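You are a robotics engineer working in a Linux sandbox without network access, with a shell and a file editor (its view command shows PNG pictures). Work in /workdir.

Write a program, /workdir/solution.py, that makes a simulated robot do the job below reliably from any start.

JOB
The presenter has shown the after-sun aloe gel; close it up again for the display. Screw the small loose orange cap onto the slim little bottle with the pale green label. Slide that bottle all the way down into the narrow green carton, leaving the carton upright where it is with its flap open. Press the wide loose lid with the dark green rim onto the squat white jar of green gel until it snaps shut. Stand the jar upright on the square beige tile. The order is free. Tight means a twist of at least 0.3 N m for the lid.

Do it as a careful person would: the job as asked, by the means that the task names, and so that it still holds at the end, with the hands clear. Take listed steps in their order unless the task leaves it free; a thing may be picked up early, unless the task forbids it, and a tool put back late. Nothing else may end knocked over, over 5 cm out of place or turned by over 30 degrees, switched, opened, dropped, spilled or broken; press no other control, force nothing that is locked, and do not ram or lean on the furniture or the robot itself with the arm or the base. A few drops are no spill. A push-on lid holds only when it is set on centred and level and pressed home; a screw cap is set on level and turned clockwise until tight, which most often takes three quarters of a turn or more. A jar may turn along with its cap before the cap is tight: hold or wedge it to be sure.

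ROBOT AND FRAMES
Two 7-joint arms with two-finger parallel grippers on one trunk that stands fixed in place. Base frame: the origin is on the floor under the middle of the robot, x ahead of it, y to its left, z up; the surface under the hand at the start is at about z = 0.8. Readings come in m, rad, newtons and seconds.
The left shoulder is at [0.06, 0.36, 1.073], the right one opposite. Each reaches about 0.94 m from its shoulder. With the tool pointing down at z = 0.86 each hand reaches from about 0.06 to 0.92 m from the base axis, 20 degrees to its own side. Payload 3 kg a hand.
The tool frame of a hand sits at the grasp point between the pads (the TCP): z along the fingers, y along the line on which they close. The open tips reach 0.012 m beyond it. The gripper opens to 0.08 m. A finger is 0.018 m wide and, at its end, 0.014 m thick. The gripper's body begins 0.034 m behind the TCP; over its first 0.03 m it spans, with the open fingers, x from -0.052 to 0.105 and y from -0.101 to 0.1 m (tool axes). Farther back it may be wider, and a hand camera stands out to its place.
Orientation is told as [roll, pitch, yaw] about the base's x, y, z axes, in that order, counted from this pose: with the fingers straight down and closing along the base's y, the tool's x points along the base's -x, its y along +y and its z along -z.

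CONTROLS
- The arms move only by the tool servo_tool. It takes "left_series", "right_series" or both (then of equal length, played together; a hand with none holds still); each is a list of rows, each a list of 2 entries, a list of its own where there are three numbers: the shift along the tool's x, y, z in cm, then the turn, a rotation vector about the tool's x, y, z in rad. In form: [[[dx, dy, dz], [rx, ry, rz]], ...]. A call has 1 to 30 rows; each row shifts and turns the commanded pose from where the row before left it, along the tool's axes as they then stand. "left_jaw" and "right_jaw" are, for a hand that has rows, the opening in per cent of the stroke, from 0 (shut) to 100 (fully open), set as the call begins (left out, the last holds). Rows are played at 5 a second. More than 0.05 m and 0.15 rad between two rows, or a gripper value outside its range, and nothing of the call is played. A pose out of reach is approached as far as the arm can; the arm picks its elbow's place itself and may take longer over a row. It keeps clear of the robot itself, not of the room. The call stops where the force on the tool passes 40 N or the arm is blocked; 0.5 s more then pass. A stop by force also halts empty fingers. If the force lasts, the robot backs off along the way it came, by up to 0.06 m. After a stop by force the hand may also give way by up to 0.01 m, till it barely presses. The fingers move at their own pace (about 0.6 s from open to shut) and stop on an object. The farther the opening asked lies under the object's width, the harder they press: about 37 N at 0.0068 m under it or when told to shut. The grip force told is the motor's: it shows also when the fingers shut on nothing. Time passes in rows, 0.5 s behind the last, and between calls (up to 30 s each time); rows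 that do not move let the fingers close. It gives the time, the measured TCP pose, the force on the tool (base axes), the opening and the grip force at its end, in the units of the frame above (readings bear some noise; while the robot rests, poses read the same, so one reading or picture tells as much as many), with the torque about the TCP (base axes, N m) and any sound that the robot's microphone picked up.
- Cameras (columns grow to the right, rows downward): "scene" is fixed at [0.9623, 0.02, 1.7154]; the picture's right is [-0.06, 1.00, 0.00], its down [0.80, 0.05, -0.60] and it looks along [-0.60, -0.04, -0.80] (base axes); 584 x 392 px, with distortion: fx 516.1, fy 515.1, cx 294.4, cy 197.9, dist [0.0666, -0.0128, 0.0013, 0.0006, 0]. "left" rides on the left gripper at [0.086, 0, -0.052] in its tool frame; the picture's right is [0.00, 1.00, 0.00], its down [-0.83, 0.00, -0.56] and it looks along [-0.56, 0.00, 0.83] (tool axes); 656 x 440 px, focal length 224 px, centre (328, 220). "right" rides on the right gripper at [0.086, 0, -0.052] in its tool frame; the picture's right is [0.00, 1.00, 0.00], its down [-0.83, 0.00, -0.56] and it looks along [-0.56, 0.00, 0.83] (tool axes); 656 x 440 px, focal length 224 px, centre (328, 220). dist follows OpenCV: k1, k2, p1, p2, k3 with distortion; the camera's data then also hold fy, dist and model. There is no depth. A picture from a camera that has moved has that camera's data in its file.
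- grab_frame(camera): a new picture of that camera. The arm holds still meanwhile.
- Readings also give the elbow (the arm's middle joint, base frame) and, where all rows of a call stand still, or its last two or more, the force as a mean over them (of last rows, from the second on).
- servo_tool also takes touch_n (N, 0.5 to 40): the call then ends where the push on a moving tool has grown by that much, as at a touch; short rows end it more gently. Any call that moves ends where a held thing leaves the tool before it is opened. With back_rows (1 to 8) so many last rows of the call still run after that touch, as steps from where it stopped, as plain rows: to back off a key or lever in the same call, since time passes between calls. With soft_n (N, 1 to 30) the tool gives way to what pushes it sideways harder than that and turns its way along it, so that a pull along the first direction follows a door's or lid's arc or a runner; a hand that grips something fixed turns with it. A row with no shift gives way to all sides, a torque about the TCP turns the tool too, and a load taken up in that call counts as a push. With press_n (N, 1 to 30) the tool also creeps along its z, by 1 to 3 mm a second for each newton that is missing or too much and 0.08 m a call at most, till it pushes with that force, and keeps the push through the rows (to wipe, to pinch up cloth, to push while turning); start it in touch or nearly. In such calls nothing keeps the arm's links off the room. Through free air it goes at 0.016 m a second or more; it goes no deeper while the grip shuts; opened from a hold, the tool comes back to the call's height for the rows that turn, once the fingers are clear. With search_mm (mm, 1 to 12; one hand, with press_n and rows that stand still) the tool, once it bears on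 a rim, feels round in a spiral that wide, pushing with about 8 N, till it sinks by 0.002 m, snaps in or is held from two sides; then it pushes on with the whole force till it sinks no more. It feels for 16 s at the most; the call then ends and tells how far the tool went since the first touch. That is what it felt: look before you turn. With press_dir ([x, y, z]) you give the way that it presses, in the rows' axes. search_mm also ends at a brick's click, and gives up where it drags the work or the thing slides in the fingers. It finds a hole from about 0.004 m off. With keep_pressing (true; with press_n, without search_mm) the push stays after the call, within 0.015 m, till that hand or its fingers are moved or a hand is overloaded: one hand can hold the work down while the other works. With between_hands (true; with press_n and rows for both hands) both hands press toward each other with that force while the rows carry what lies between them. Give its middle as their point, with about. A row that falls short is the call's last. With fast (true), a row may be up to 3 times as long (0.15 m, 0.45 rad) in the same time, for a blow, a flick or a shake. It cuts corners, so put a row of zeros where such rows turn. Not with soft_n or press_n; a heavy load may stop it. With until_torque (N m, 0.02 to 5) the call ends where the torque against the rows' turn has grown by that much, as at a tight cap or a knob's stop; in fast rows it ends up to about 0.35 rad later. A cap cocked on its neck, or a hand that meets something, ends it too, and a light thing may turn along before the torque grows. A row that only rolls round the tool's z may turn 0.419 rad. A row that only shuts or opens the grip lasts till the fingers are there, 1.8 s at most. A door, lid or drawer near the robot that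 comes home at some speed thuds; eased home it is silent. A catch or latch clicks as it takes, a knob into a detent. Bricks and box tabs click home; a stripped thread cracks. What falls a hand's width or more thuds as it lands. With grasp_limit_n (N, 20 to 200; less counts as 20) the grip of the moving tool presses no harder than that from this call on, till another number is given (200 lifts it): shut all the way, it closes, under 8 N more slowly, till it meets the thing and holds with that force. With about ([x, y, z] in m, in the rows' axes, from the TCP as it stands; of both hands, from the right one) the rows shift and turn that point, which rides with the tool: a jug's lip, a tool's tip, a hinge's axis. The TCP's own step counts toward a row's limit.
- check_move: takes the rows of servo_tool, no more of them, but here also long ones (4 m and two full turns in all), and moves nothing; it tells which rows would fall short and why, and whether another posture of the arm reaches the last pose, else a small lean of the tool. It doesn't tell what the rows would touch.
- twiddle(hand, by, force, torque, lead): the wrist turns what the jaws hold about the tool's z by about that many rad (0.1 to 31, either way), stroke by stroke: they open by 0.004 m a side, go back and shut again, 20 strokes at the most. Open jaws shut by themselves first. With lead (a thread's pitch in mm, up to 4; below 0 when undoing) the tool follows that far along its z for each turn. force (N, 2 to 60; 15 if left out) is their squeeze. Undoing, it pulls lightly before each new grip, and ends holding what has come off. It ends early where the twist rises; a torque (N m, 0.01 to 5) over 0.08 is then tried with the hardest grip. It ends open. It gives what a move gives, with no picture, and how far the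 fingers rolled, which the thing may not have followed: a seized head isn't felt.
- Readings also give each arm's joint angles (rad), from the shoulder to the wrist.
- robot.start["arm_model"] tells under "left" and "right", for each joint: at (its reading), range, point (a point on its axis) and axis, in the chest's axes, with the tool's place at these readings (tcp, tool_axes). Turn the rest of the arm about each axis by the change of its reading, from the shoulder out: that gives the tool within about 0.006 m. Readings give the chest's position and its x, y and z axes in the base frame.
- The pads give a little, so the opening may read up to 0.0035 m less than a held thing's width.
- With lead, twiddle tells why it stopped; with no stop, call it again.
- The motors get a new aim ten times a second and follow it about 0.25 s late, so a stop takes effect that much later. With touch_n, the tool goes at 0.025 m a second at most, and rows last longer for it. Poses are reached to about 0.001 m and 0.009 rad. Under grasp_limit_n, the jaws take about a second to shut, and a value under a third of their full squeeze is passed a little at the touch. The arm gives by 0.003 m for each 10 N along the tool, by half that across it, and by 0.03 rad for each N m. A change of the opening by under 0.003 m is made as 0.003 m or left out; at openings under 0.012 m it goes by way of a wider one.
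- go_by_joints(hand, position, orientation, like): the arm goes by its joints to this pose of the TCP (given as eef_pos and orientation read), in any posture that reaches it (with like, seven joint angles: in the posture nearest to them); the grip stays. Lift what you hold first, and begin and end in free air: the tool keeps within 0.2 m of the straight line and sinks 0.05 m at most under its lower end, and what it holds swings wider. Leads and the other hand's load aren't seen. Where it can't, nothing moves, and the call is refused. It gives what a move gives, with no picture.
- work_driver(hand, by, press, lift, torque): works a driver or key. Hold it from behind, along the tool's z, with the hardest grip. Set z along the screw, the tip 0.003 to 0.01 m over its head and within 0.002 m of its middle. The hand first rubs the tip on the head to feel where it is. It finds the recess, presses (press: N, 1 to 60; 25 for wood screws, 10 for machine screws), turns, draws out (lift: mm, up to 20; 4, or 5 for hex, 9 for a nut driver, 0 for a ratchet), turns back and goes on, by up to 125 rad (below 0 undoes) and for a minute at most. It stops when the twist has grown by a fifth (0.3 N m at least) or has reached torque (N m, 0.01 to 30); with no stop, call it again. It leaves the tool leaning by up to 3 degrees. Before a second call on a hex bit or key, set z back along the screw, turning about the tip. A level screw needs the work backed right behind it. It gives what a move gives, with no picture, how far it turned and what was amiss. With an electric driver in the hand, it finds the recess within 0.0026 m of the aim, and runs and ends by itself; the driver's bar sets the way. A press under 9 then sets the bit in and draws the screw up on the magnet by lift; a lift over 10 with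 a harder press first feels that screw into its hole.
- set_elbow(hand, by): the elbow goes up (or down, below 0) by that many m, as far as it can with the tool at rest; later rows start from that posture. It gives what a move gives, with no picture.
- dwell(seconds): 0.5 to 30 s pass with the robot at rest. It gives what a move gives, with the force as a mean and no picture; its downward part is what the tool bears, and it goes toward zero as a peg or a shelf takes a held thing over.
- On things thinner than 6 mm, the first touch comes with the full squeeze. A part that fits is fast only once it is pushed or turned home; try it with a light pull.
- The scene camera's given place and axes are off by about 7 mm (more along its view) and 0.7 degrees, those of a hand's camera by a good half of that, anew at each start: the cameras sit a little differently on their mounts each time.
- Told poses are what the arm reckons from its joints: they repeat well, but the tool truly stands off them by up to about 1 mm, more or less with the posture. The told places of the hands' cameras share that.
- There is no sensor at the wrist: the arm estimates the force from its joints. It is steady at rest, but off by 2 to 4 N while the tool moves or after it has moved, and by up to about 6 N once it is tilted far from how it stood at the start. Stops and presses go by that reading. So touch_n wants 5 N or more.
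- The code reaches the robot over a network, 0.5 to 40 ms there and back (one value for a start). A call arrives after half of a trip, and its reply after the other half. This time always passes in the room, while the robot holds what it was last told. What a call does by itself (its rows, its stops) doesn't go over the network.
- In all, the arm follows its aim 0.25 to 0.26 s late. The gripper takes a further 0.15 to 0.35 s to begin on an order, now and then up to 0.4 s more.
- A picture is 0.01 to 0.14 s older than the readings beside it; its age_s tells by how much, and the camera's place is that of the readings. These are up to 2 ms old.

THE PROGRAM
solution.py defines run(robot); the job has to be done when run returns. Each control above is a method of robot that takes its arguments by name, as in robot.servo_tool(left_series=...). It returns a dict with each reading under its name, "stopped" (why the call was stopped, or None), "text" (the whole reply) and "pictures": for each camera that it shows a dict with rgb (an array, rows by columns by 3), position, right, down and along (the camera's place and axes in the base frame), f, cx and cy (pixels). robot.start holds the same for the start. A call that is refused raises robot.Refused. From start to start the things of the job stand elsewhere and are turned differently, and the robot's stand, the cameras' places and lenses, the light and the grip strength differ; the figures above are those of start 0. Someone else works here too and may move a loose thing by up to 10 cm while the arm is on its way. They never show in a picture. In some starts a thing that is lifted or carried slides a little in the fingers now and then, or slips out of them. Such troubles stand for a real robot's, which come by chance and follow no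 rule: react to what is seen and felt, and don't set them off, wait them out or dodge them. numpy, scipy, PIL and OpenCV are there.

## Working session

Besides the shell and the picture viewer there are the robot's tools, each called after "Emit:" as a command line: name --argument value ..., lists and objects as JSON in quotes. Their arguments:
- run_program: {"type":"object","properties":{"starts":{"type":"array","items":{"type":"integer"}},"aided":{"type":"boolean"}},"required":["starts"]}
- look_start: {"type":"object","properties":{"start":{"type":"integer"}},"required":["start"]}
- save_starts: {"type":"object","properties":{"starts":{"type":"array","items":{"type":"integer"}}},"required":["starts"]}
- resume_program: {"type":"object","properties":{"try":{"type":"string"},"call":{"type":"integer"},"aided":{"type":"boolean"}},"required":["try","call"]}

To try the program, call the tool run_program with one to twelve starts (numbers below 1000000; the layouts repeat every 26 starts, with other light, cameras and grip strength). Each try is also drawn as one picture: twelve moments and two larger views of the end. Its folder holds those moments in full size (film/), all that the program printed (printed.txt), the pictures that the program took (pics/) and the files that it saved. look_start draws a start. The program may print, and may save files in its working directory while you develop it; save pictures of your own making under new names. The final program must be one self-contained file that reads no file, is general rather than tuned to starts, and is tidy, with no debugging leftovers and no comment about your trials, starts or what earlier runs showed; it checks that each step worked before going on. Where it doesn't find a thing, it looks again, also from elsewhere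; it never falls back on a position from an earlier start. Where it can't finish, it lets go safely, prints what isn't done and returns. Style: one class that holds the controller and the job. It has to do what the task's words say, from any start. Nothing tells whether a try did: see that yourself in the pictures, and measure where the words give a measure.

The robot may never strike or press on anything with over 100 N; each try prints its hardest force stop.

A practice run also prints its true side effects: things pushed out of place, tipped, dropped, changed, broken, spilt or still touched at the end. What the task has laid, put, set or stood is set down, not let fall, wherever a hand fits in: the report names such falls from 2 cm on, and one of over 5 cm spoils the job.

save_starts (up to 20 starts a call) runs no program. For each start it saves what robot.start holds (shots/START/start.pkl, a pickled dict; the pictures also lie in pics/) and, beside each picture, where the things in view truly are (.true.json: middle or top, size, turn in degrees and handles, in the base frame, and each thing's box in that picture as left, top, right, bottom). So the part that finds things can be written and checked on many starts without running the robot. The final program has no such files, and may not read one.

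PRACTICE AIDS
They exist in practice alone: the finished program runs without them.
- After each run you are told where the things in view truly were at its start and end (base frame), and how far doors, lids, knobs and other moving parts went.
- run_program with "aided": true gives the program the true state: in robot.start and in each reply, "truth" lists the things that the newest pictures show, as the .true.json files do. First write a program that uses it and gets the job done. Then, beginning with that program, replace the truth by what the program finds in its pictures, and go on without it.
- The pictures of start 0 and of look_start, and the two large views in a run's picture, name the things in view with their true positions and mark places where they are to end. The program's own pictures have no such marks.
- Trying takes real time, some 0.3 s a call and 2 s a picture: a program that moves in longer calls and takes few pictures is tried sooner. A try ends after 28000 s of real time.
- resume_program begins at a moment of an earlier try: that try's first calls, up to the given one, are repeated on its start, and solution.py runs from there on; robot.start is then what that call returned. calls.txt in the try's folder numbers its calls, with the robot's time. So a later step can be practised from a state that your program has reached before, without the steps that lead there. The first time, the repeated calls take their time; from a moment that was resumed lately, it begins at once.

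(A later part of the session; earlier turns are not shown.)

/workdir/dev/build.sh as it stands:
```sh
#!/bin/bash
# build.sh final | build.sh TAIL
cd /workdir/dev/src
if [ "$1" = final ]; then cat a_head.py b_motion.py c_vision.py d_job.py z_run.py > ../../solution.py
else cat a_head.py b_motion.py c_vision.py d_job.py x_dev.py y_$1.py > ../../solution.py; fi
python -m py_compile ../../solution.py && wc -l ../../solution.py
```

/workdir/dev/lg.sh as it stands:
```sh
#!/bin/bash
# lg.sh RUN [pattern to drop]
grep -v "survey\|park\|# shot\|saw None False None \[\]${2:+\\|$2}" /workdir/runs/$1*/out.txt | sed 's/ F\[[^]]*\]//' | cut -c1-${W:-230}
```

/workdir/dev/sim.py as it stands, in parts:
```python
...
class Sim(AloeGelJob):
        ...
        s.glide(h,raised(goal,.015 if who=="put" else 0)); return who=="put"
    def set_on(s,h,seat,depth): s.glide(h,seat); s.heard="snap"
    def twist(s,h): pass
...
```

```bash
cd /workdir/dev; cat vt.py; sed -i 's/def set_on(s,h,seat,depth): s.glide(h,seat); s.heard="snap"/def set_on(s,h,seat,yaws,depth): s.glide(h,s.over(h,seat,yaws[0])); s.heard="snap"/' sim.py; cat src/a_head.py src/b_motion.py src/c_vision.py src/d_job.py > vmod.py; (time python sim.py 0 0 "[0]" v) 2>&1 | cut -c1-150 > /tmp/new.txt; cat old/src_c9/{a_head,b_motion,c_vision,d_job}.py > vmod.py; python sim.py 0 0 "[0]" v 2>&1 | cut -c1-150 > /tmp/old.txt; diff <(sed 's/ [0-9]*s / /' /tmp/old.txt) <(sed 's/ [0-9]*s / /' /tmp/new.txt); tail -30 /tmp/new.txt
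```

```text
import sys, glob, time, numpy as np, cv2, os
from views import *
src="".join(open("src/"+f).read() for f in ("a_head.py","b_motion.py","c_vision.py","d_job.py"))
if not os.path.exists("vmod.py") or open("vmod.py").read()!=src: open("vmod.py","w").write(src)
import vmod; from vmod import *
class Fake:
    Refused=KeyError
    def __init__(s): s.start={h+k:[0,0,0] for h in HANDS for k in("_eef_pos","_orientation")}
    def grab_frame(s,camera): return {"pictures":{camera:s.pic}}
class V(AloeGelJob):
    def __init__(s): s.P={h:np.zeros(6) for h in HANDS}; s.O={}; super().__init__(Fake())
    def pose(s,h): return s.P[h].copy()
    def opening(s,h): return s.O[h]
    def set(s,shot): s.robot.pic=shot["pic"]; h=shot["cam"]; s.P[h]=np.array(shot["pose"]); s.O[h]=shot["opening"] or 0.08; return h
    def view(s,shot): v=s.look(s.set(shot)); v.shot=shot; return v
def true(shot,n):
    t=shot["truth"][{"capped bottle":"bottle","shut jar":"jar","full carton":"carton"}.get(n,n)]
    z=t["centre"][2]-t["size"][2]/2
    return np.array([*t["centre"][:2],.8 if abs(z-.8)<.0015 else z,0,0,np.radians(t["yaw"]+90)])
RUNS=sorted(glob.glob("/workdir/runs/009*")+glob.glob("/workdir/runs/010*"))
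def setup(r):
    A=shots(r); j=V(); return j,A,[j.view(s) for s in A if s["tag"]=="survey"][:4]
25a26,29
> 
> real	1m8.610s
> user	1m8.212s
> sys	0m0.516s
0 0 OK 3s 3 l:bottle put[0.52, 0.38] l:cap r:lid put[0.55, -0.33]
1 0 OK 2s 3 l:bottle put[0.58, 0.42] l:cap l:lid put[0.46, -0.21]
2 0 OK 3s 3 l:cap put[0.54, 0.44] l:cap r:lid put[0.4, -0.23]
3 0 OK 1s 2 l:cap r:lid put[0.47, -0.05]
4 0 OK 5s 3 l:cap r:lid put[0.78, -0.24] r:lid put[0.59, -0.37]
5 0 OK 1s 2 l:cap l:lid put[0.45, -0.23]
6 0 OK 3s 2 l:cap r:lid put[0.48, -0.34]
7 0 OK 2s 3 l:bottle put[0.56, 0.24] l:cap r:lid put[0.45, -0.26]
8 0 OK 4s 3 l:bottle put[0.46, -0.16] l:cap r:lid put[0.6, -0.2]
9 0 OK 4s 4 l:bottle put[0.44, 0.0] l:cap r:jar put[0.44, 0.0] r:lid put[0.55, -0.3]
10 0 OK 3s 2 l:cap r:lid put[0.47, -0.16]
11 0 OK 4s 4 l:bottle put[0.48, -0.18] l:cap l:jar put[0.5, 0.22] r:lid put[0.31, -0.07]
12 0 OK 3s 3 l:cap put[0.46, 0.06] r:capped bottle l:lid put[0.32, -0.26]
13 0 OK 4s 3 l:cap l:lid put[0.5, 0.22] r:shut jar put[0.45, -0.36]
14 0 OK 1s 2 l:cap r:lid put[0.33, -0.19]
15 0 OK 3s 2 l:cap r:lid put[0.4, -0.38]
16 0 OK 2s 2 l:cap r:lid put[0.43, -0.11]
17 0 OK 3s 2 l:cap r:lid put[0.47, -0.3]
18 0 OK 4s 4 l:bottle put[0.52, 0.36] l:jar put[0.58, 0.14] l:cap r:lid put[0.54, -0.23]
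19 0 OK 3s 3 l:bottle put[0.52, 0.34] l:cap r:lid put[0.49, -0.27]
20 0 OK 3s 3 l:bottle put[0.52, 0.44] l:cap r:lid put[0.52, -0.11]
21 0 OK 3s 2 l:cap r:lid put[0.4, -0.34]
22 0 OK 3s 3 l:bottle put[0.52, -0.16] l:cap r:lid put[0.52, -0.35]
25 0 OK 2s 3 l:bottle put[0.52, 0.26] l:cap r:lid put[0.45, -0.28]
0 of 24

real	1m8.610s
user	1m8.212s
sys	0m0.516s
```

```bash
cd /workdir/dev; ./build.sh plain
```

```text
1292 ../../solution.py
```

Emit:
run_program --starts '[3053,2039,3039,3061]' --aided true

```text
start 3053: the program ran to its end; ended at 275 s after 177 calls; force stops 0; side effects: none; picture: runs/042_start3053/film.png
truly, at the start (base frame, m): aloe gel bottle middle [0.454, 0.102, 0.861], turned 104.0 degrees; gel carton top [0.413, 0.043, 0.802], turned -74.0 degrees; aloe gel jar middle [0.532, 0.264, 0.825], turned 165.0 degrees; swatch tile middle [0.342, -0.066, 0.806], turned -174.0 degrees; gel carton tuck flap middle [0.469, 0.058, 0.95], turned to 19.5 degrees (shut 0.0, open 80.0); gel carton lid middle [0.452, 0.054, 0.94], turned to 170.0 degrees (shut 0.0, open 170.0); gel carton middle [0.413, 0.043, 0.868], turned -74.0 degrees; lid middle [0.55, -0.04, 0.805], turned -90.0 degrees; lid middle [0.38, 0.28, 0.808], turned -90.0 degrees; pink shuttlecock middle [0.668, -0.116, 0.821], turned -41.0 degrees; blue shuttlecock middle [0.655, -0.218, 0.821], turned 25.0 degrees; face mask sachet middle [0.712, 0.085, 0.804]; face mask sachet middle [0.748, 0.01, 0.807]; face mask sachet middle [0.75, 0.01, 0.802]; face mask box lid middle [0.904, -0.055, 1.005], turned to -0.0 degrees (shut 0.0, open 170.0); face mask sachet middle [0.72, 0.202, 0.802]
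truly, at the end (base frame, m): aloe gel bottle middle [0.413, 0.043, 0.863], turned 120.0 degrees; gel carton top [0.413, 0.043, 0.802], turned -74.0 degrees; aloe gel jar middle [0.343, -0.067, 0.837], turned 174.0 degrees; swatch tile middle [0.342, -0.066, 0.806], turned -174.0 degrees; water mist bottle trigger middle [0.48, -0.619, 0.98], turned to -0.0 degrees (shut 0.0, open 20.0); water mist bottle middle [0.48, -0.65, 0.912], turned -90.0 degrees; makeup brush middle [0.32, -0.58, 0.816], turned -70.0 degrees
truly, parts that move: gel carton tuck flap turns from 0 (shut) to 80 (open) degrees: 19.5 at the start, 19.5 to 19.6 on the way, 19.6 at the end; gel carton lid turns from 0 (shut) to 170 (open) degrees: 170 at the start, 170 to 170 on the way, 170 at the end; face mask box lid turns from 0 (shut) to 170 (open) degrees: -0 at the start, -0 to -0 on the way, -0 at the end; water mist bottle trigger turns from 0 (shut) to 20 (open) degrees: -0 at the start, -0 to -0 on the way, -0 at the end; body mask box lid turns from 0 (shut) to 170 (open) degrees: -0 at the start, -0 to -0 on the way, -0 at the end

start 2039: the program ran to its end; ended at 254 s after 156 calls; force stops 0; side effects: none; picture: runs/042_start2039/film.png
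truly, at the start (base frame, m): aloe gel bottle middle [0.454, 0.102, 0.861], turned 104.0 degrees; gel carton top [0.413, 0.043, 0.802], turned -74.0 degrees; aloe gel jar middle [0.532, 0.264, 0.825], turned 165.0 degrees; swatch tile middle [0.342, -0.066, 0.806], turned -174.0 degrees; gel carton tuck flap middle [0.469, 0.058, 0.95], turned to 19.5 degrees (shut 0.0, open 80.0); gel carton lid middle [0.452, 0.054, 0.94], turned to 170.0 degrees (shut 0.0, open 170.0); pink shuttlecock middle [0.668, -0.116, 0.821], turned -41.0 degrees; face mask box lid middle [0.904, -0.055, 1.005], turned to -0.0 degrees (shut 0.0, open 170.0); lid middle [0.55, -0.04, 0.805], turned -90.0 degrees; blue shuttlecock middle [0.655, -0.218, 0.821], turned 25.0 degrees; gel carton middle [0.413, 0.043, 0.868], turned -74.0 degrees; face mask sachet middle [0.748, 0.01, 0.807]; face mask sachet middle [0.75, 0.01, 0.802]; face mask box middle [0.904, -0.055, 0.902], turned -89.0 degrees; face mask sachet middle [0.712, 0.085, 0.804]; body mask box lid middle [0.904, 0.124, 1.005], turned to -0.0 degrees (shut 0.0, open 170.0)
truly, at the end (base frame, m): aloe gel bottle middle [0.413, 0.045, 0.863], turned 116.0 degrees; gel carton top [0.413, 0.043, 0.802], turned -75.0 degrees; aloe gel jar middle [0.345, -0.065, 0.837], turned 162.0 degrees; swatch tile middle [0.342, -0.066, 0.806], turned -174.0 degrees; water mist bottle trigger middle [0.48, -0.619, 0.98], turned to -0.0 degrees (shut 0.0, open 20.0); water mist bottle middle [0.48, -0.65, 0.912], turned -90.0 degrees; makeup brush middle [0.32, -0.58, 0.816], turned -70.0 degrees
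truly, parts that move: gel carton tuck flap turns from 0 (shut) to 80 (open) degrees: 19.5 at the start, 19.5 to 19.7 on the way, 19.7 at the end; gel carton lid turns from 0 (shut) to 170 (open) degrees: 170 at the start, 170 to 170 on the way, 170 at the end; face mask box lid turns from 0 (shut) to 170 (open) degrees: -0 at the start, -0 to -0 on the way, -0 at the end; body mask box lid turns from 0 (shut) to 170 (open) degrees: -0 at the start, -0 to -0 on the way, -0 at the end; water mist bottle trigger turns from 0 (shut) to 20 (open) degrees: -0 at the start, -0 to -0 on the way, -0 at the end

start 3039: the program ran to its end; ended at 188 s after 117 calls; force stops 0; side effects: none; picture: runs/042_start3039/film.png
truly, at the start (base frame, m): aloe gel bottle middle [0.587, 0.379, 0.861], turned 61.0 degrees; gel carton top [0.547, -0.111, 0.802], turned -85.0 degrees; aloe gel jar middle [0.5, 0.322, 0.825], turned -79.0 degrees; swatch tile middle [0.413, 0.011, 0.806], turned -66.0 degrees; gel carton tuck flap middle [0.604, -0.105, 0.95], turned to 19.5 degrees (shut 0.0, open 80.0); gel carton lid middle [0.587, -0.107, 0.94], turned to 170.0 degrees (shut 0.0, open 170.0); gel carton middle [0.547, -0.111, 0.868], turned -85.0 degrees; lid middle [0.6, 0.01, 0.805], turned -90.0 degrees; pink shuttlecock middle [0.718, -0.066, 0.821], turned -41.0 degrees; lid middle [0.43, 0.33, 0.808], turned -90.0 degrees; blue shuttlecock middle [0.705, -0.168, 0.821], turned 25.0 degrees; face mask sachet middle [0.762, 0.135, 0.804]; face mask sachet middle [0.798, 0.06, 0.807]; face mask sachet middle [0.8, 0.06, 0.802]; face mask sachet middle [0.77, 0.252, 0.802]; face mask box lid middle [0.954, -0.005, 1.005], turned to -0.0 degrees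 (shut 0.0, open 170.0)
truly, at the end (base frame, m): gel carton top [0.547, -0.111, 0.802], turned -85.0 degrees; aloe gel jar middle [0.412, 0.01, 0.837], turned -149.0 degrees; swatch tile middle [0.413, 0.011, 0.806], turned -66.0 degrees; water mist bottle trigger middle [0.53, -0.569, 0.98], turned to -0.0 degrees (shut 0.0, open 20.0); water mist bottle middle [0.53, -0.6, 0.912], turned -90.0 degrees; makeup brush middle [0.37, -0.53, 0.816], turned -70.0 degrees
truly, parts that move: gel carton tuck flap turns from 0 (shut) to 80 (open) degrees: 19.5 at the start, 19.5 to 19.5 on the way, 19.5 at the end; gel carton lid turns from 0 (shut) to 170 (open) degrees: 170 at the start, 170 to 170 on the way, 170 at the end; face mask box lid turns from 0 (shut) to 170 (open) degrees: -0 at the start, -0 to -0 on the way, -0 at the end; body mask box lid turns from 0 (shut) to 170 (open) degrees: -0 at the start, -0 to -0 on the way, -0 at the end; water mist bottle trigger turns from 0 (shut) to 20 (open) degrees: -0 at the start, -0 to -0 on the way, -0 at the end

start 3061: the program ran to its end; ended at 211 s after 134 calls; force stops 0; side effects: none; picture: runs/042_start3061/film.png
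truly, at the start (base frame, m): aloe gel bottle middle [0.38, 0.249, 0.861], turned -119.0 degrees; gel carton top [0.367, -0.052, 0.802], turned -24.0 degrees; aloe gel jar middle [0.483, -0.034, 0.825], turned -152.0 degrees; swatch tile middle [0.493, -0.269, 0.806], turned 52.0 degrees; gel carton lid middle [0.384, -0.015, 0.94], turned to 170.0 degrees (shut 0.0, open 170.0); gel carton tuck flap middle [0.391, 0.0, 0.95], turned to 19.5 degrees (shut 0.0, open 80.0); gel carton middle [0.367, -0.052, 0.868], turned -24.0 degrees; lid middle [0.6, -0.09, 0.805], turned -90.0 degrees; lid middle [0.43, 0.23, 0.808], turned -90.0 degrees; blue shuttlecock middle [0.705, -0.268, 0.821], turned 25.0 degrees; pink shuttlecock middle [0.718, -0.166, 0.821], turned -41.0 degrees; face mask sachet middle [0.77, 0.152, 0.802]; blue badminton racket middle [0.811, 0.284, 0.814], turned 110.0 degrees; diving mask middle [0.766, -0.436, 0.85], turned -90.0 degrees; face mask sachet middle [0.798, -0.04, 0.807]; face mask sachet middle [0.762, 0.035, 0.804]
truly, at the end (base frame, m): aloe gel bottle middle [0.368, -0.054, 0.863], turned -6.0 degrees; gel carton top [0.367, -0.052, 0.802], turned -24.0 degrees; aloe gel jar middle [0.489, -0.269, 0.837], turned 64.0 degrees; swatch tile middle [0.493, -0.269, 0.806], turned 52.0 degrees; water mist bottle trigger middle [0.53, -0.669, 0.98], turned to -0.0 degrees (shut 0.0, open 20.0); water mist bottle middle [0.53, -0.7, 0.912], turned -90.0 degrees; makeup brush middle [0.37, -0.63, 0.816], turned -70.0 degrees; kitchen scale tare button middle [0.329, 0.765, 0.819], slid to -0.0 (shut 0.0, open 0.002)
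truly, parts that move: gel carton lid turns from 0 (shut) to 170 (open) degrees: 170 at the start, 170 to 170 on the way, 170 at the end; gel carton tuck flap turns from 0 (shut) to 80 (open) degrees: 19.5 at the start, 19.5 to 19.5 on the way, 19.5 at the end; kitchen scale tare button slides from 0 (shut) to 2 (open) mm: -0 at the start, -0 to -0 on the way, -0 at the end; water mist bottle trigger turns from 0 (shut) to 20 (open) degrees: -0 at the start, -0 to -0 on the way, -0 at the end; body mask box lid turns from 0 (shut) to 170 (open) degrees: -0 at the start, -0 to -0 on the way, -0 at the end; face mask box lid turns from 0 (shut) to 170 (open) degrees: -0 at the start, -0 to -0 on the way, -0 at the end
```

```bash
cd /workdir/dev; for s in 3053 2039 3039 3061; do echo == $s; grep "held" ../runs/042_start$s/out.txt | cut -c1-130; done; W=200 ./lg.sh 042_start3053 | sed -n '/regrip\|release/,$p' | tail -75
```

```text
== 3053
  # held bottle 0.79 [-0.0538 -0.0005 -0.1116 -0.0016  0.4505  0.    ] [-0.8, 0.6, -0.3]
  # held cap 0.85 [ 0.0003 -0.0001 -0.0139  0.0003 -0.0037  0.    ] [-0.3, 0.3, -0.2]
  # held cap 0.98 [ 0.0001 -0.0002 -0.0133 -0.0001 -0.0042  0.    ] [0.1, -0.8, -0.5]
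  # held capped bottle 0.63 [ 1.000e-04 -1.000e-04 -1.234e-01 -1.000e-04  7.000e-04  0.000e+00] [-0.1, 0.3, -0.9]
  # held capped bottle 0.7 [-1.000e-04  4.000e-04 -1.234e-01  3.400e-03  2.700e-03  0.000e+00] [-0.0, 0.0, -0.6]
  # held capped bottle 0.8 [-0.0008  0.0004 -0.1248  0.0042 -0.0042  0.    ] [0.7, -0.5, -1.9]
  # held jar 0.0 [-0.0001  0.     -0.0349  0.      0.002   0.    ] [-1.0, -0.1, 0.3]
  # held lid 0.99 [-0.0006 -0.0001 -0.0139 -0.0058 -0.0046  0.    ] [-0.0, 0.2, 0.2]
  # held lid 0.97 [-0.001  -0.0001 -0.014  -0.0067 -0.006   0.    ] [0.1, -0.2, -0.2]
  # held shut jar 0.98 [-0.0008 -0.0003 -0.0502 -0.0054 -0.0058  0.    ] [0.3, 0.3, -0.9]
== 2039
  # held bottle 0.83 [-0.0551  0.0005 -0.1118  0.003   0.4482  0.    ] [0.1, 0.3, -0.4]
  # held cap 0.85 [-0.0004  0.     -0.0139  0.0002 -0.0026  0.    ] [0.3, 0.3, -0.2]
  # held cap 1.0 [-0.0011  0.0001 -0.013  -0.0002 -0.0044  0.    ] [0.4, -0.4, 0.5]
  # held capped bottle 0.7 [-0.0008 -0.     -0.1207 -0.0004 -0.0199  0.    ] [1.0, -0.7, 2.8]
  # held capped bottle 0.75 [-0.0009  0.0003 -0.1208  0.0029 -0.0171  0.    ] [-1.5, -0.3, 2.4]
  # held capped bottle 0.84 [ 0.0012  0.0013 -0.1269  0.01   -0.0647  0.    ] [0.6, -0.7, -1.5]
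  # held jar 0.0 [ 0.0001  0.     -0.035   0.     -0.      0.    ] [-0.8, 0.1, 0.0]
  # held lid 0.99 [ 0.0012 -0.     -0.0136  0.004   0.0011  0.    ] [1.1, -0.1, 0.7]
  # held lid 1.0 [ 0.0013 -0.0001 -0.0137  0.0022  0.0016  0.    ] [0.6, 0.4, -0.3]
  # held shut jar 0.99 [ 0.0017  0.0001 -0.0501  0.0028  0.0041  0.    ] [0.5, 0.8, -0.8]
== 3039
  # held cap 1.01 [-0.0018  0.     -0.012   0.     -0.0023  0.    ] [-0.5, 0.1, 1.1]
  # held cap 0.92 [-0.0012  0.0001 -0.0125  0.     -0.0014  0.    ] [-0.0, -0.6, 0.9]
  # held capped bottle 0.87 [-0.0004  0.0002 -0.1223  0.0016 -0.0074  0.    ] [-0.1, -0.1, 0.4]
  # held capped bottle 0.88 [-4.000e-04  1.000e-04 -1.226e-01  2.000e-04 -3.100e-03  0.000e+00] [0.4, 0.1, -0.6]
  # held capped bottle 0.83 [-0.0013 -0.0002 -0.1248 -0.0018 -0.0014  0.    ] [0.8, -0.7, -0.7]
  # held lid 0.97 [ 0.0003  0.     -0.013  -0.0006 -0.005   0.    ] [0.6, 0.2, -0.2]
  # held lid 0.99 [ 0.0003  0.     -0.013  -0.001  -0.0054  0.    ] [0.1, -0.0, 0.6]
  # held shut jar 0.99 [ 0.     -0.0001 -0.0503 -0.005  -0.0095  0.    ] [-0.1, 0.2, -0.3]
== 3061
  # held bottle 0.9 [-0.0011  0.0004 -0.1193  0.0019 -0.0167  0.    ] [-1.1, 0.7, 3.0]
  # held cap 0.94 [-0.001  -0.0001 -0.0133  0.      0.0008  0.    ] [-0.4, 0.9, -0.3]
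  # held cap 0.9 [-0.0007  0.0001 -0.0135  0.0001  0.0006  0.    ] [-0.4, 0.1, -0.3]
  # held capped bottle 0.82 [-6.000e-04  1.000e-04 -1.228e-01  1.400e-03 -7.300e-03  0.000e+00] [0.4, -0.1, 0.9]
  # held capped bottle 0.82 [-0.0006  0.0002 -0.1235  0.0021 -0.0006  0.    ] [0.2, 0.5, -0.5]
  # held capped bottle 0.86 [-0.0051  0.0002 -0.1247  0.0019  0.0298  0.    ] [0.5, -0.3, -0.5]
  # held lid 0.98 [-0.0008 -0.     -0.0132  0.0012 -0.0099  0.    ] [0.7, 0.9, 0.5]
  # held lid 0.84 [-0.0008 -0.0001 -0.0132 -0.0009 -0.014   0.    ] [0.3, 0.7, 0.0]
  # held shut jar 0.98 [-0.0002  0.     -0.0508  0.0021 -0.0247  0.    ] [1.2, 0.6, -0.9]
90 t154 pick/jaws l [0.3316,0.559,1.2005][0.001,0.002,-0.005] Tz0.03/0.06 o0.0801 g0.0    
91 t156 approach/travel l [0.5311,0.2645,0.9999][0.004,0.005,-0.286] Tz0.01/0.03 o0.0801 g0.0    
  # saw jar True (0.97, [-0.1, 0.0, -0.5]) []
93 t158 approach/travel l [0.532,0.2636,0.8749][0.002,0.002,-0.286] Tz0.19/0.01 o0.0801 g0.2    
  # saw jar True (0.92, [-0.9, -0.6, -0.5]) []
95 t160 bring/pick l [0.5314,0.2631,0.8532][0.002,0.002,-0.286] Tz0.1/-0.03 o0.0801 g0.0    
96 t161 pick/touch l [0.531,0.263,0.8349][-0.007,0.0,-0.286] Tz0.24/-0.03 o0.0801 g0.0    
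97 t163 pick/jaws l [0.531,0.2631,0.8349][-0.009,-0.002,-0.286] Tz0.22/-0.03 o0.0627 g43.8    jar[0.532,0.263,0.825]y165t0
98 t164 bring/pick l [0.531,0.2631,0.8597][-0.007,0.0,-0.286] Tz-0.1/-0.03 o0.0627 g44.2    jar[0.532,0.263,0.849]y165t0
99 t165 bring/pick l [0.5311,0.2629,0.8947][0.0,0.003,-0.286] Tz-0.1/-0.02 o0.0627 g44.3    jar[0.532,0.263,0.884]y165t1
  # held jar 0.0 [-0.0001  0.     -0.0349  0.      0.002   0.    ] [-1.0, -0.1, 0.3]
101 t166 put/travel l [0.4997,0.2203,0.8645][0.0,-0.007,-0.398] Tz0.18/-0.01 o0.0627 g44.1    jar[0.501,0.22,0.854]y159t1
102 t171 put/touch l [0.5001,0.2204,0.8352][0.0,-0.007,-0.398] Tz0.1/0.0 o0.0627 g44.3  TOUCH  jar[0.501,0.22,0.825]y159t1
103 t172 release/jaws l [0.5001,0.2204,0.8352][-0.001,-0.005,-0.398] Tz0.11/-0.01 o0.063 g23.0    jar[0.501,0.22,0.825]y159t0
104 t173 release/jaws l [0.5001,0.2204,0.8352][-0.001,-0.005,-0.398] Tz0.11/-0.02 o0.0651 g0.1    
105 t174 release/jaws l [0.5001,0.2204,0.8352][-0.001,-0.005,-0.398] Tz0.1/-0.01 o0.0801 g0.1    
106 t175 bring/put l [0.4997,0.2204,0.8849][-0.001,-0.005,-0.398] Tz0.05/0.0 o0.0801 g0.0    
109 t180 pick/jaws r [0.3293,-0.5593,1.1983][0.004,-0.002,-0.002] Tz0.01/-0.08 o0.0801 g0.1    
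110 t183 approach/travel r [0.5483,-0.0378,1.001][0.002,-0.001,-0.028] Tz0.07/0.02 o0.0801 g0.0    
  # saw lid True (0.96, [-0.6, 0.3, 0.0]) []
112 t185 approach/travel r [0.5503,-0.039,0.8546][0.005,-0.004,-0.029] Tz0.09/0.02 o0.0801 g0.1    
  # saw lid True (0.84, [0.5, 0.2, 0.0]) []
114 t187 take/pick r [0.5498,-0.0393,0.8318][-0.004,0.003,-0.028] Tz0.09/0.01 o0.0801 g0.0    
115 t188 pick/touch r [0.5507,-0.039,0.8142][-0.004,0.003,-0.028] Tz0.11/0.04 o0.0801 g0.1    
116 t190 pick/jaws r [0.5509,-0.0398,0.8142][0.004,0.004,-0.035] Tz0.09/0.05 o0.0708 g44.2    
117 t191 take/pick r [0.551,-0.0397,0.8389][0.004,0.003,-0.033] Tz-0.02/0.01 o0.0708 g43.8    lid[0.55,-0.04,0.83]y-90t0
118 t192 take/pick r [0.5506,-0.0397,0.8741][-0.004,0.002,-0.033] Tz-0.05/0.01 o0.0708 g43.6    lid[0.55,-0.04,0.865]y-90t1
  # held lid 0.99 [-0.0006 -0.0001 -0.0139 -0.0058 -0.0046  0.    ] [-0.0, 0.2, 0.2]
120 t196 approach/travel r [0.4997,0.2206,0.9209][0.002,-0.007,0.833] Tz0.16/0.1 o0.0699 g40.3    lid[0.499,0.22,0.912]y-31t1
  # held lid 0.97 [-0.001  -0.0001 -0.014  -0.0067 -0.006   0.    ] [0.1, -0.2, -0.2]
  # saw jar True (0.97, [-0.8, 0.3, -0.5]) []
122 t197 shut_jar/set_on r [0.5005,0.2212,0.8668][0.002,0.005,0.831] Tz0.06/0.04 o0.0699 g40.5    lid[0.5,0.22,0.858]y-31t0
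123 t198 set_on/touch r [0.5015,0.2213,0.8623][0.002,0.002,0.836] Tz0.02/0.06 o0.0699 g39.5  TOUCH  lid[0.501,0.22,0.853]y-31t0
124 t200 shut_jar/set_on r [0.5002,0.221,0.8678][0.009,0.007,0.641] Tz0.1/0.05 o0.0699 g39.8    lid[0.499,0.22,0.859]y-42t0
125 t201 set_on/touch r [0.5005,0.2214,0.8627][0.009,0.007,0.632] Tz0.21/0.04 o0.0699 g39.7  TOUCH  lid[0.5,0.221,0.854]y-43t0
126 t202 shut_jar/set_on r [0.5004,0.2197,0.8667][0.007,0.009,0.833] Tz0.04/0.03 o0.0699 g40.6    lid[0.5,0.219,0.858]y-31t0
127 t203 set_on/touch r [0.5011,0.2207,0.8626][0.007,0.004,0.831] Tz0.01/0.03 o0.0699 g39.9  TOUCH  lid[0.501,0.22,0.854]y-31t0
128 t204 shut_jar/set_on r [0.5011,0.2215,0.8671][0.003,0.009,0.642] Tz0.22/0.03 o0.0699 g40.0    lid[0.5,0.221,0.858]y-42t0
129 t206 set_on/touch r [0.502,0.2217,0.8621][0.005,0.012,0.633] Tz0.17/0.03 o0.0699 g40.1  TOUCH  jar[0.501,0.221,0.825]y159t0 lid[0.501,0.221,0.853]y-43t0
130 t207 shut_jar/set_on r [0.4988,0.221,0.8684][0.01,0.004,0.835] Tz0.01/0.01 o0.0699 g40.3    lid[0.498,0.22,0.859]y-31t0
131 t208 set_on/touch r [0.4996,0.2209,0.8629][0.01,0.004,0.833] Tz0.06/0.01 o0.0699 g39.9  TOUCH  lid[0.499,0.22,0.854]y-31t0
132 t209 shut_jar/set_on r [0.5021,0.2202,0.8667][0.004,0.011,0.639] Tz0.03/0.01 o0.0699 g40.0    lid[0.501,0.22,0.858]y-42t0
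133 t211 set_on/touch r [0.5023,0.2202,0.8628][0.005,0.009,0.641] Tz-0.03/0.01 o0.0699 g39.9  TOUCH  lid[0.501,0.219,0.854]y-42t0
134 t212 shut_jar/set_on r [0.5005,0.2223,0.8675][0.009,0.005,0.831] Tz-0.08/0.03 o0.0699 g40.0    lid[0.5,0.221,0.858]y-31t0
135 t213 set_on/touch r [0.5007,0.2223,0.8619][0.003,-0.002,0.826] Tz-0.1/-0.01 o0.0699 g40.1  TOUCH  lid[0.5,0.221,0.853]y-32t0
136 t214 shut_jar/set_on r [0.4999,0.2199,0.8675][0.007,0.012,0.642] Tz0.15/0.01 o0.0699 g39.8    jar[0.5,0.221,0.825]y159t0 lid[0.499,0.219,0.858]y-42t0
137 t216 set_on/touch r [0.5003,0.2203,0.8629][0.007,0.007,0.644] Tz0.26/-0.01 o0.0699 g40.3  TOUCH  lid[0.499,0.219,0.854]y-42t0
138 t217 shut_jar/set_on r [0.5018,0.221,0.8672][0.007,0.009,0.82] Tz-0.01/-0.03 o0.0699 g40.1    lid[0.501,0.22,0.858]y-32t0
139 t218 set_on/touch r [0.5023,0.2214,0.8626][0.007,0.009,0.831] Tz0.05/-0.02 o0.0699 g40.4  TOUCH  jar[0.501,0.221,0.825]y159t0 lid[0.502,0.22,0.854]y-31t0
140 t219 shut_jar/set_on r [0.4993,0.2209,0.8677][0.007,0.009,0.639] Tz0.06/-0.03 o0.0699 g40.0    lid[0.498,0.22,0.859]y-42t0
141 t220 set_on/touch r [0.4998,0.2219,0.8627][0.007,0.005,0.63] Tz0.1/-0.03 o0.0699 g40.3  TOUCH  lid[0.499,0.221,0.854]y-43t0
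142 t222 shut_jar/set_on r [0.5014,0.2192,0.8669][0.007,0.005,0.833] Tz0.12/-0.04 o0.0699 g39.9    lid[0.501,0.218,0.858]y-31t0
143 t223 set_on/touch r [0.5018,0.2198,0.8626][0.007,0.004,0.839] Tz0.16/-0.03 o0.0699 g40.2  TOUCH  lid[0.501,0.219,0.854]y-31t0
144 t224 shut_jar/set_on r [0.5014,0.2224,0.8666][0.008,0.003,0.635] Tz0.24/0.01 o0.0699 g40.4    lid[0.5,0.222,0.858]y-43t0
145 t226 set_on/touch r [0.5013,0.2222,0.8584][0.009,0.003,0.637] Tz0.19/0.04 o0.0699 g40.0  TOUCH  lid[0.5,0.221,0.849]y-43t0
146 t226 stand_jar/shut_jar r [0.5016,0.2226,0.8583][0.009,0.003,0.635] Tz0.18/0.02 o0.0699 g40.2    lid[0.501,0.222,0.849]y-43t0
147 t227 stand_jar/shut_jar r [0.5016,0.2226,0.8582][0.009,0.0,0.635] Tz0.18/0.03 o0.0699 g40.4    
148 t228 stand_jar/shut_jar r [0.5017,0.2224,0.8572][0.007,0.002,0.635] Tz0.21/0.03 o0.0699 g40.0   snap jar[0.501,0.222,0.824]y159t0 lid[0.501,0.222,0.848]y-43t0
149 t229 stand_jar/shut_jar r [0.5016,0.2219,0.8571][0.007,0.005,0.632] Tz0.24/0.08 o0.0699 g40.2    jar[0.501,0.221,0.825]y158t0 lid[0.501,0.221,0.848]y-43t0
150 t230 release/jaws r [0.5016,0.2222,0.8571][0.007,0.005,0.63] Tz0.25/0.07 o0.0702 g22.9    
151 t232 release/jaws r [0.5017,0.2221,0.8571][0.007,0.005,0.63] Tz0.24/0.08 o0.072 g0.2    
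152 t232 release/jaws r [0.5017,0.2221,0.8572][0.007,0.004,0.63] Tz0.24/0.09 o0.0801 g0.1    
153 t233 shut_jar/regrip r [0.5017,0.2218,0.8506][0.007,0.005,0.63] Tz0.26/0.08 o0.0801 g0.1    
154 t235 regrip/jaws r [0.5016,0.2217,0.8495][0.007,0.005,0.632] Tz0.23/0.09 o0.0699 g43.5    
155 t236 stand_jar/shut_jar r [0.5013,0.2225,0.8752][0.007,0.005,0.632] Tz0.18/0.09 o0.0699 g43.1    jar[0.5,0.221,0.85]y158t0 lid[0.5,0.221,0.874]y-43t0
156 t241 approach/travel r [0.3389,-0.0648,0.9728][-0.004,0.004,0.724] Tz0.18/0.03 o0.0699 g44.0    jar[0.338,-0.066,0.948]y164t1 lid[0.338,-0.066,0.972]y-38t1
  # held shut jar 0.98 [-0.0008 -0.0003 -0.0502 -0.0054 -0.0058  0.    ] [0.3, 0.3, -0.9]
  # saw tile True (0.83, [1.2, -0.4, 0.0]) []
158 t243 put/travel r [0.3429,-0.0661,0.8929][0.002,0.009,0.889] Tz0.1/0.02 o0.0699 g44.1    jar[0.342,-0.067,0.868]y173t0 lid[0.342,-0.067,0.892]y-28t0
159 t247 put/touch r [0.3431,-0.0658,0.8616][0.003,0.007,0.889] Tz0.23/0.06 o0.0699 g43.6  TOUCH  jar[0.342,-0.067,0.837]y173t0 lid[0.342,-0.067,0.86]y-28t0
160 t248 release/jaws r [0.3431,-0.0658,0.8616][0.003,0.007,0.889] Tz0.22/0.05 o0.0702 g23.0    
161 t250 release/jaws r [0.3431,-0.0658,0.8616][0.003,0.007,0.889] Tz0.21/0.05 o0.072 g0.1    jar[0.343,-0.067,0.837]y174t0 lid[0.343,-0.067,0.86]y-28t0
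162 t251 release/jaws r [0.3431,-0.0658,0.8616][0.003,0.007,0.889] Tz0.22/0.04 o0.0801 g0.2    
163 t252 stand_jar/put r [0.3433,-0.0658,0.9116][0.003,0.005,0.887] Tz0.03/0.0 o0.0801 g0.0    
  # found {'full carton': (0.9, [-0.7, 0.1, 0.0], 0.0), 'shut jar': (0.91, [-0.7, 0.5, -0.5], 0.0), 'tile': (0.9, [-2.0, 0.9, 0.0], 0.0)} missing [] 2026
```

```bash
cd /workdir; for f in runs/0[2-4]*/out.txt; do echo -n "$(echo $f | cut -c6-18):$(grep -c 'screw_cap_on/set_on' $f)/$(grep -c 'shut_jar/set_on' $f) "; done | fold -w 200; echo; python - <<'E'
import glob,re
# lid attempts in the unaided runs: servo calls between the look at the jar and the next look
for r in sorted(glob.glob("/workdir/runs/038*")+glob.glob("/workdir/runs/041*")):
    seq=[l.split()[-1] for l in open(r+"/calls.txt") if l.strip() and l.split()[0].isdigit()]
    runs=[len(x) for x in "".join("s" if s!="grab_frame" else "g" for s in seq).split("g") if len(x)>=6]
    print(r[-4:],runs)
E
grep -n "set_on/touch r" runs/042_start3053/out.txt | cut -c1-120
```

```text
020_start2011:1/1 020_start2013:1/1 020_start2014:3/1 020_start2015:1/1 020_start2018:3/1 020_start2019:1/1 020_start2020:1/1 020_start2021:1/1 020_start2022:1/1 020_start2023:1/2 020_start2024:1/1 02
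0_start2025:1/9 021_start2010:1/1 021_start2011:1/1 021_start2013:1/1 021_start2015:1/1 021_start2019:1/1 021_start2021:1/1 022_start2001:1/0 023_start2010:1/1 023_start2011:2/0 023_start2013:3/1 023_
start2016:1/1 023_start2018:1/1 023_start2020:1/0 024_start2020:0/0 025_start2020:0/1 026_start2028:1/1 026_start2029:1/1 026_start2030:2/1 026_start2031:6/1 026_start2032:1/1 026_start2033:8/1 026_st
art2034:1/4 026_start2035:1/1 026_start2036:3/1 026_start2037:1/1 026_start2038:1/1 026_start2039:1/1 027_start2039:0/0 030_start3028:6/21 030_start3034:3/1 030_start3035:1/1 030_start3039:1/21 031_st
art2019:1/2 031_start2025:1/1 031_start3028:1/1 031_start3031:1/1 031_start3034:3/1 031_start3039:1/1 039_start3046:2/4 039_start3050:200/2 040_start3050:1/1 042_start2039:1/1 042_start3039:1/1 042_st
art3053:1/12 042_start3061:1/1 
3040 [6, 24, 9, 13, 10]
3041 [8, 6, 24, 9, 6, 10]
3042 [8, 6, 24, 9, 7, 10]
3043 [8, 6, 24, 10, 6, 11]
3044 [8, 8, 24, 10, 10, 10]
3045 [6, 24, 9, 7, 10]
3046 [10, 27, 8, 7, 11, 11, 10]
3047 [6, 24, 9, 6, 11]
3048 [22, 24, 9, 6, 10]
3049 [8, 6, 24, 9, 6, 10]
3050 [8, 41, 10, 7, 10, 12, 28, 11, 10, 6, 12, 9]
3051 [8, 10, 24, 9, 6, 8, 6, 11]
3052 [6, 24, 9, 7, 10]
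3053 [8, 6, 24, 6, 10]
3054 [6, 33, 9, 6, 10]
3055 [6, 24, 9, 15, 10]
3056 [6, 24, 9, 7, 10]
3057 [6, 24, 9, 7, 11]
3058 [6, 24, 9, 10]
3059 [6, 24, 9, 12, 10]
3060 [8, 8, 6, 24, 9, 7, 10]
3061 [8, 7, 25, 9, 11, 6, 6, 11]
3062 [8, 6, 24, 9, 7, 11]
3063 [6, 24, 9, 6, 11]
150:123 t198 set_on/touch r [0.5015,0.2213,0.8623][0.002,0.002,0.836] F[0.3,-0.2,-0.2] Tz0.02/0.06 o0.0699 g39.5  TOUCH 
152:125 t201 set_on/touch r [0.5005,0.2214,0.8627][0.009,0.007,0.632] F[0.6,0.2,2.0] Tz0.21/0.04 o0.0699 g39.7  TOUCH  l
154:127 t203 set_on/touch r [0.5011,0.2207,0.8626][0.007,0.004,0.831] F[0.9,1.0,0.6] Tz0.01/0.03 o0.0699 g39.9  TOUCH  l
156:129 t206 set_on/touch r [0.502,0.2217,0.8621][0.005,0.012,0.633] F[0.2,0.5,-0.4] Tz0.17/0.03 o0.0699 g40.1  TOUCH  j
158:131 t208 set_on/touch r [0.4996,0.2209,0.8629][0.01,0.004,0.833] F[0.7,-0.8,0.1] Tz0.06/0.01 o0.0699 g39.9  TOUCH  l
160:133 t211 set_on/touch r [0.5023,0.2202,0.8628][0.005,0.009,0.641] F[1.9,-0.1,1.1] Tz-0.03/0.01 o0.0699 g39.9  TOUCH 
162:135 t213 set_on/touch r [0.5007,0.2223,0.8619][0.003,-0.002,0.826] F[1.0,0.3,1.0] Tz-0.1/-0.01 o0.0699 g40.1  TOUCH 
164:137 t216 set_on/touch r [0.5003,0.2203,0.8629][0.007,0.007,0.644] F[0.7,0.9,0.3] Tz0.26/-0.01 o0.0699 g40.3  TOUCH  
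166:139 t218 set_on/touch r [0.5023,0.2214,0.8626][0.007,0.009,0.831] F[0.6,0.0,1.5] Tz0.05/-0.02 o0.0699 g40.4  TOUCH  
168:141 t220 set_on/touch r [0.4998,0.2219,0.8627][0.007,0.005,0.63] F[0.7,0.3,1.5] Tz0.1/-0.03 o0.0699 g40.3  TOUCH  li
170:143 t223 set_on/touch r [0.5018,0.2198,0.8626][0.007,0.004,0.839] F[0.3,0.1,1.2] Tz0.16/-0.03 o0.0699 g40.2  TOUCH  
172:145 t226 set_on/touch r [0.5013,0.2222,0.8584][0.009,0.003,0.637] F[0.8,-0.4,1.3] Tz0.19/0.04 o0.0699 g40.0  TOUCH  
```

```bash
cd /workdir/dev; ./build.sh final; cp ../solution.py old/final_d.py; awk 'length>120' ../solution.py | wc -l
```

```text
1234 ../../solution.py
0
```

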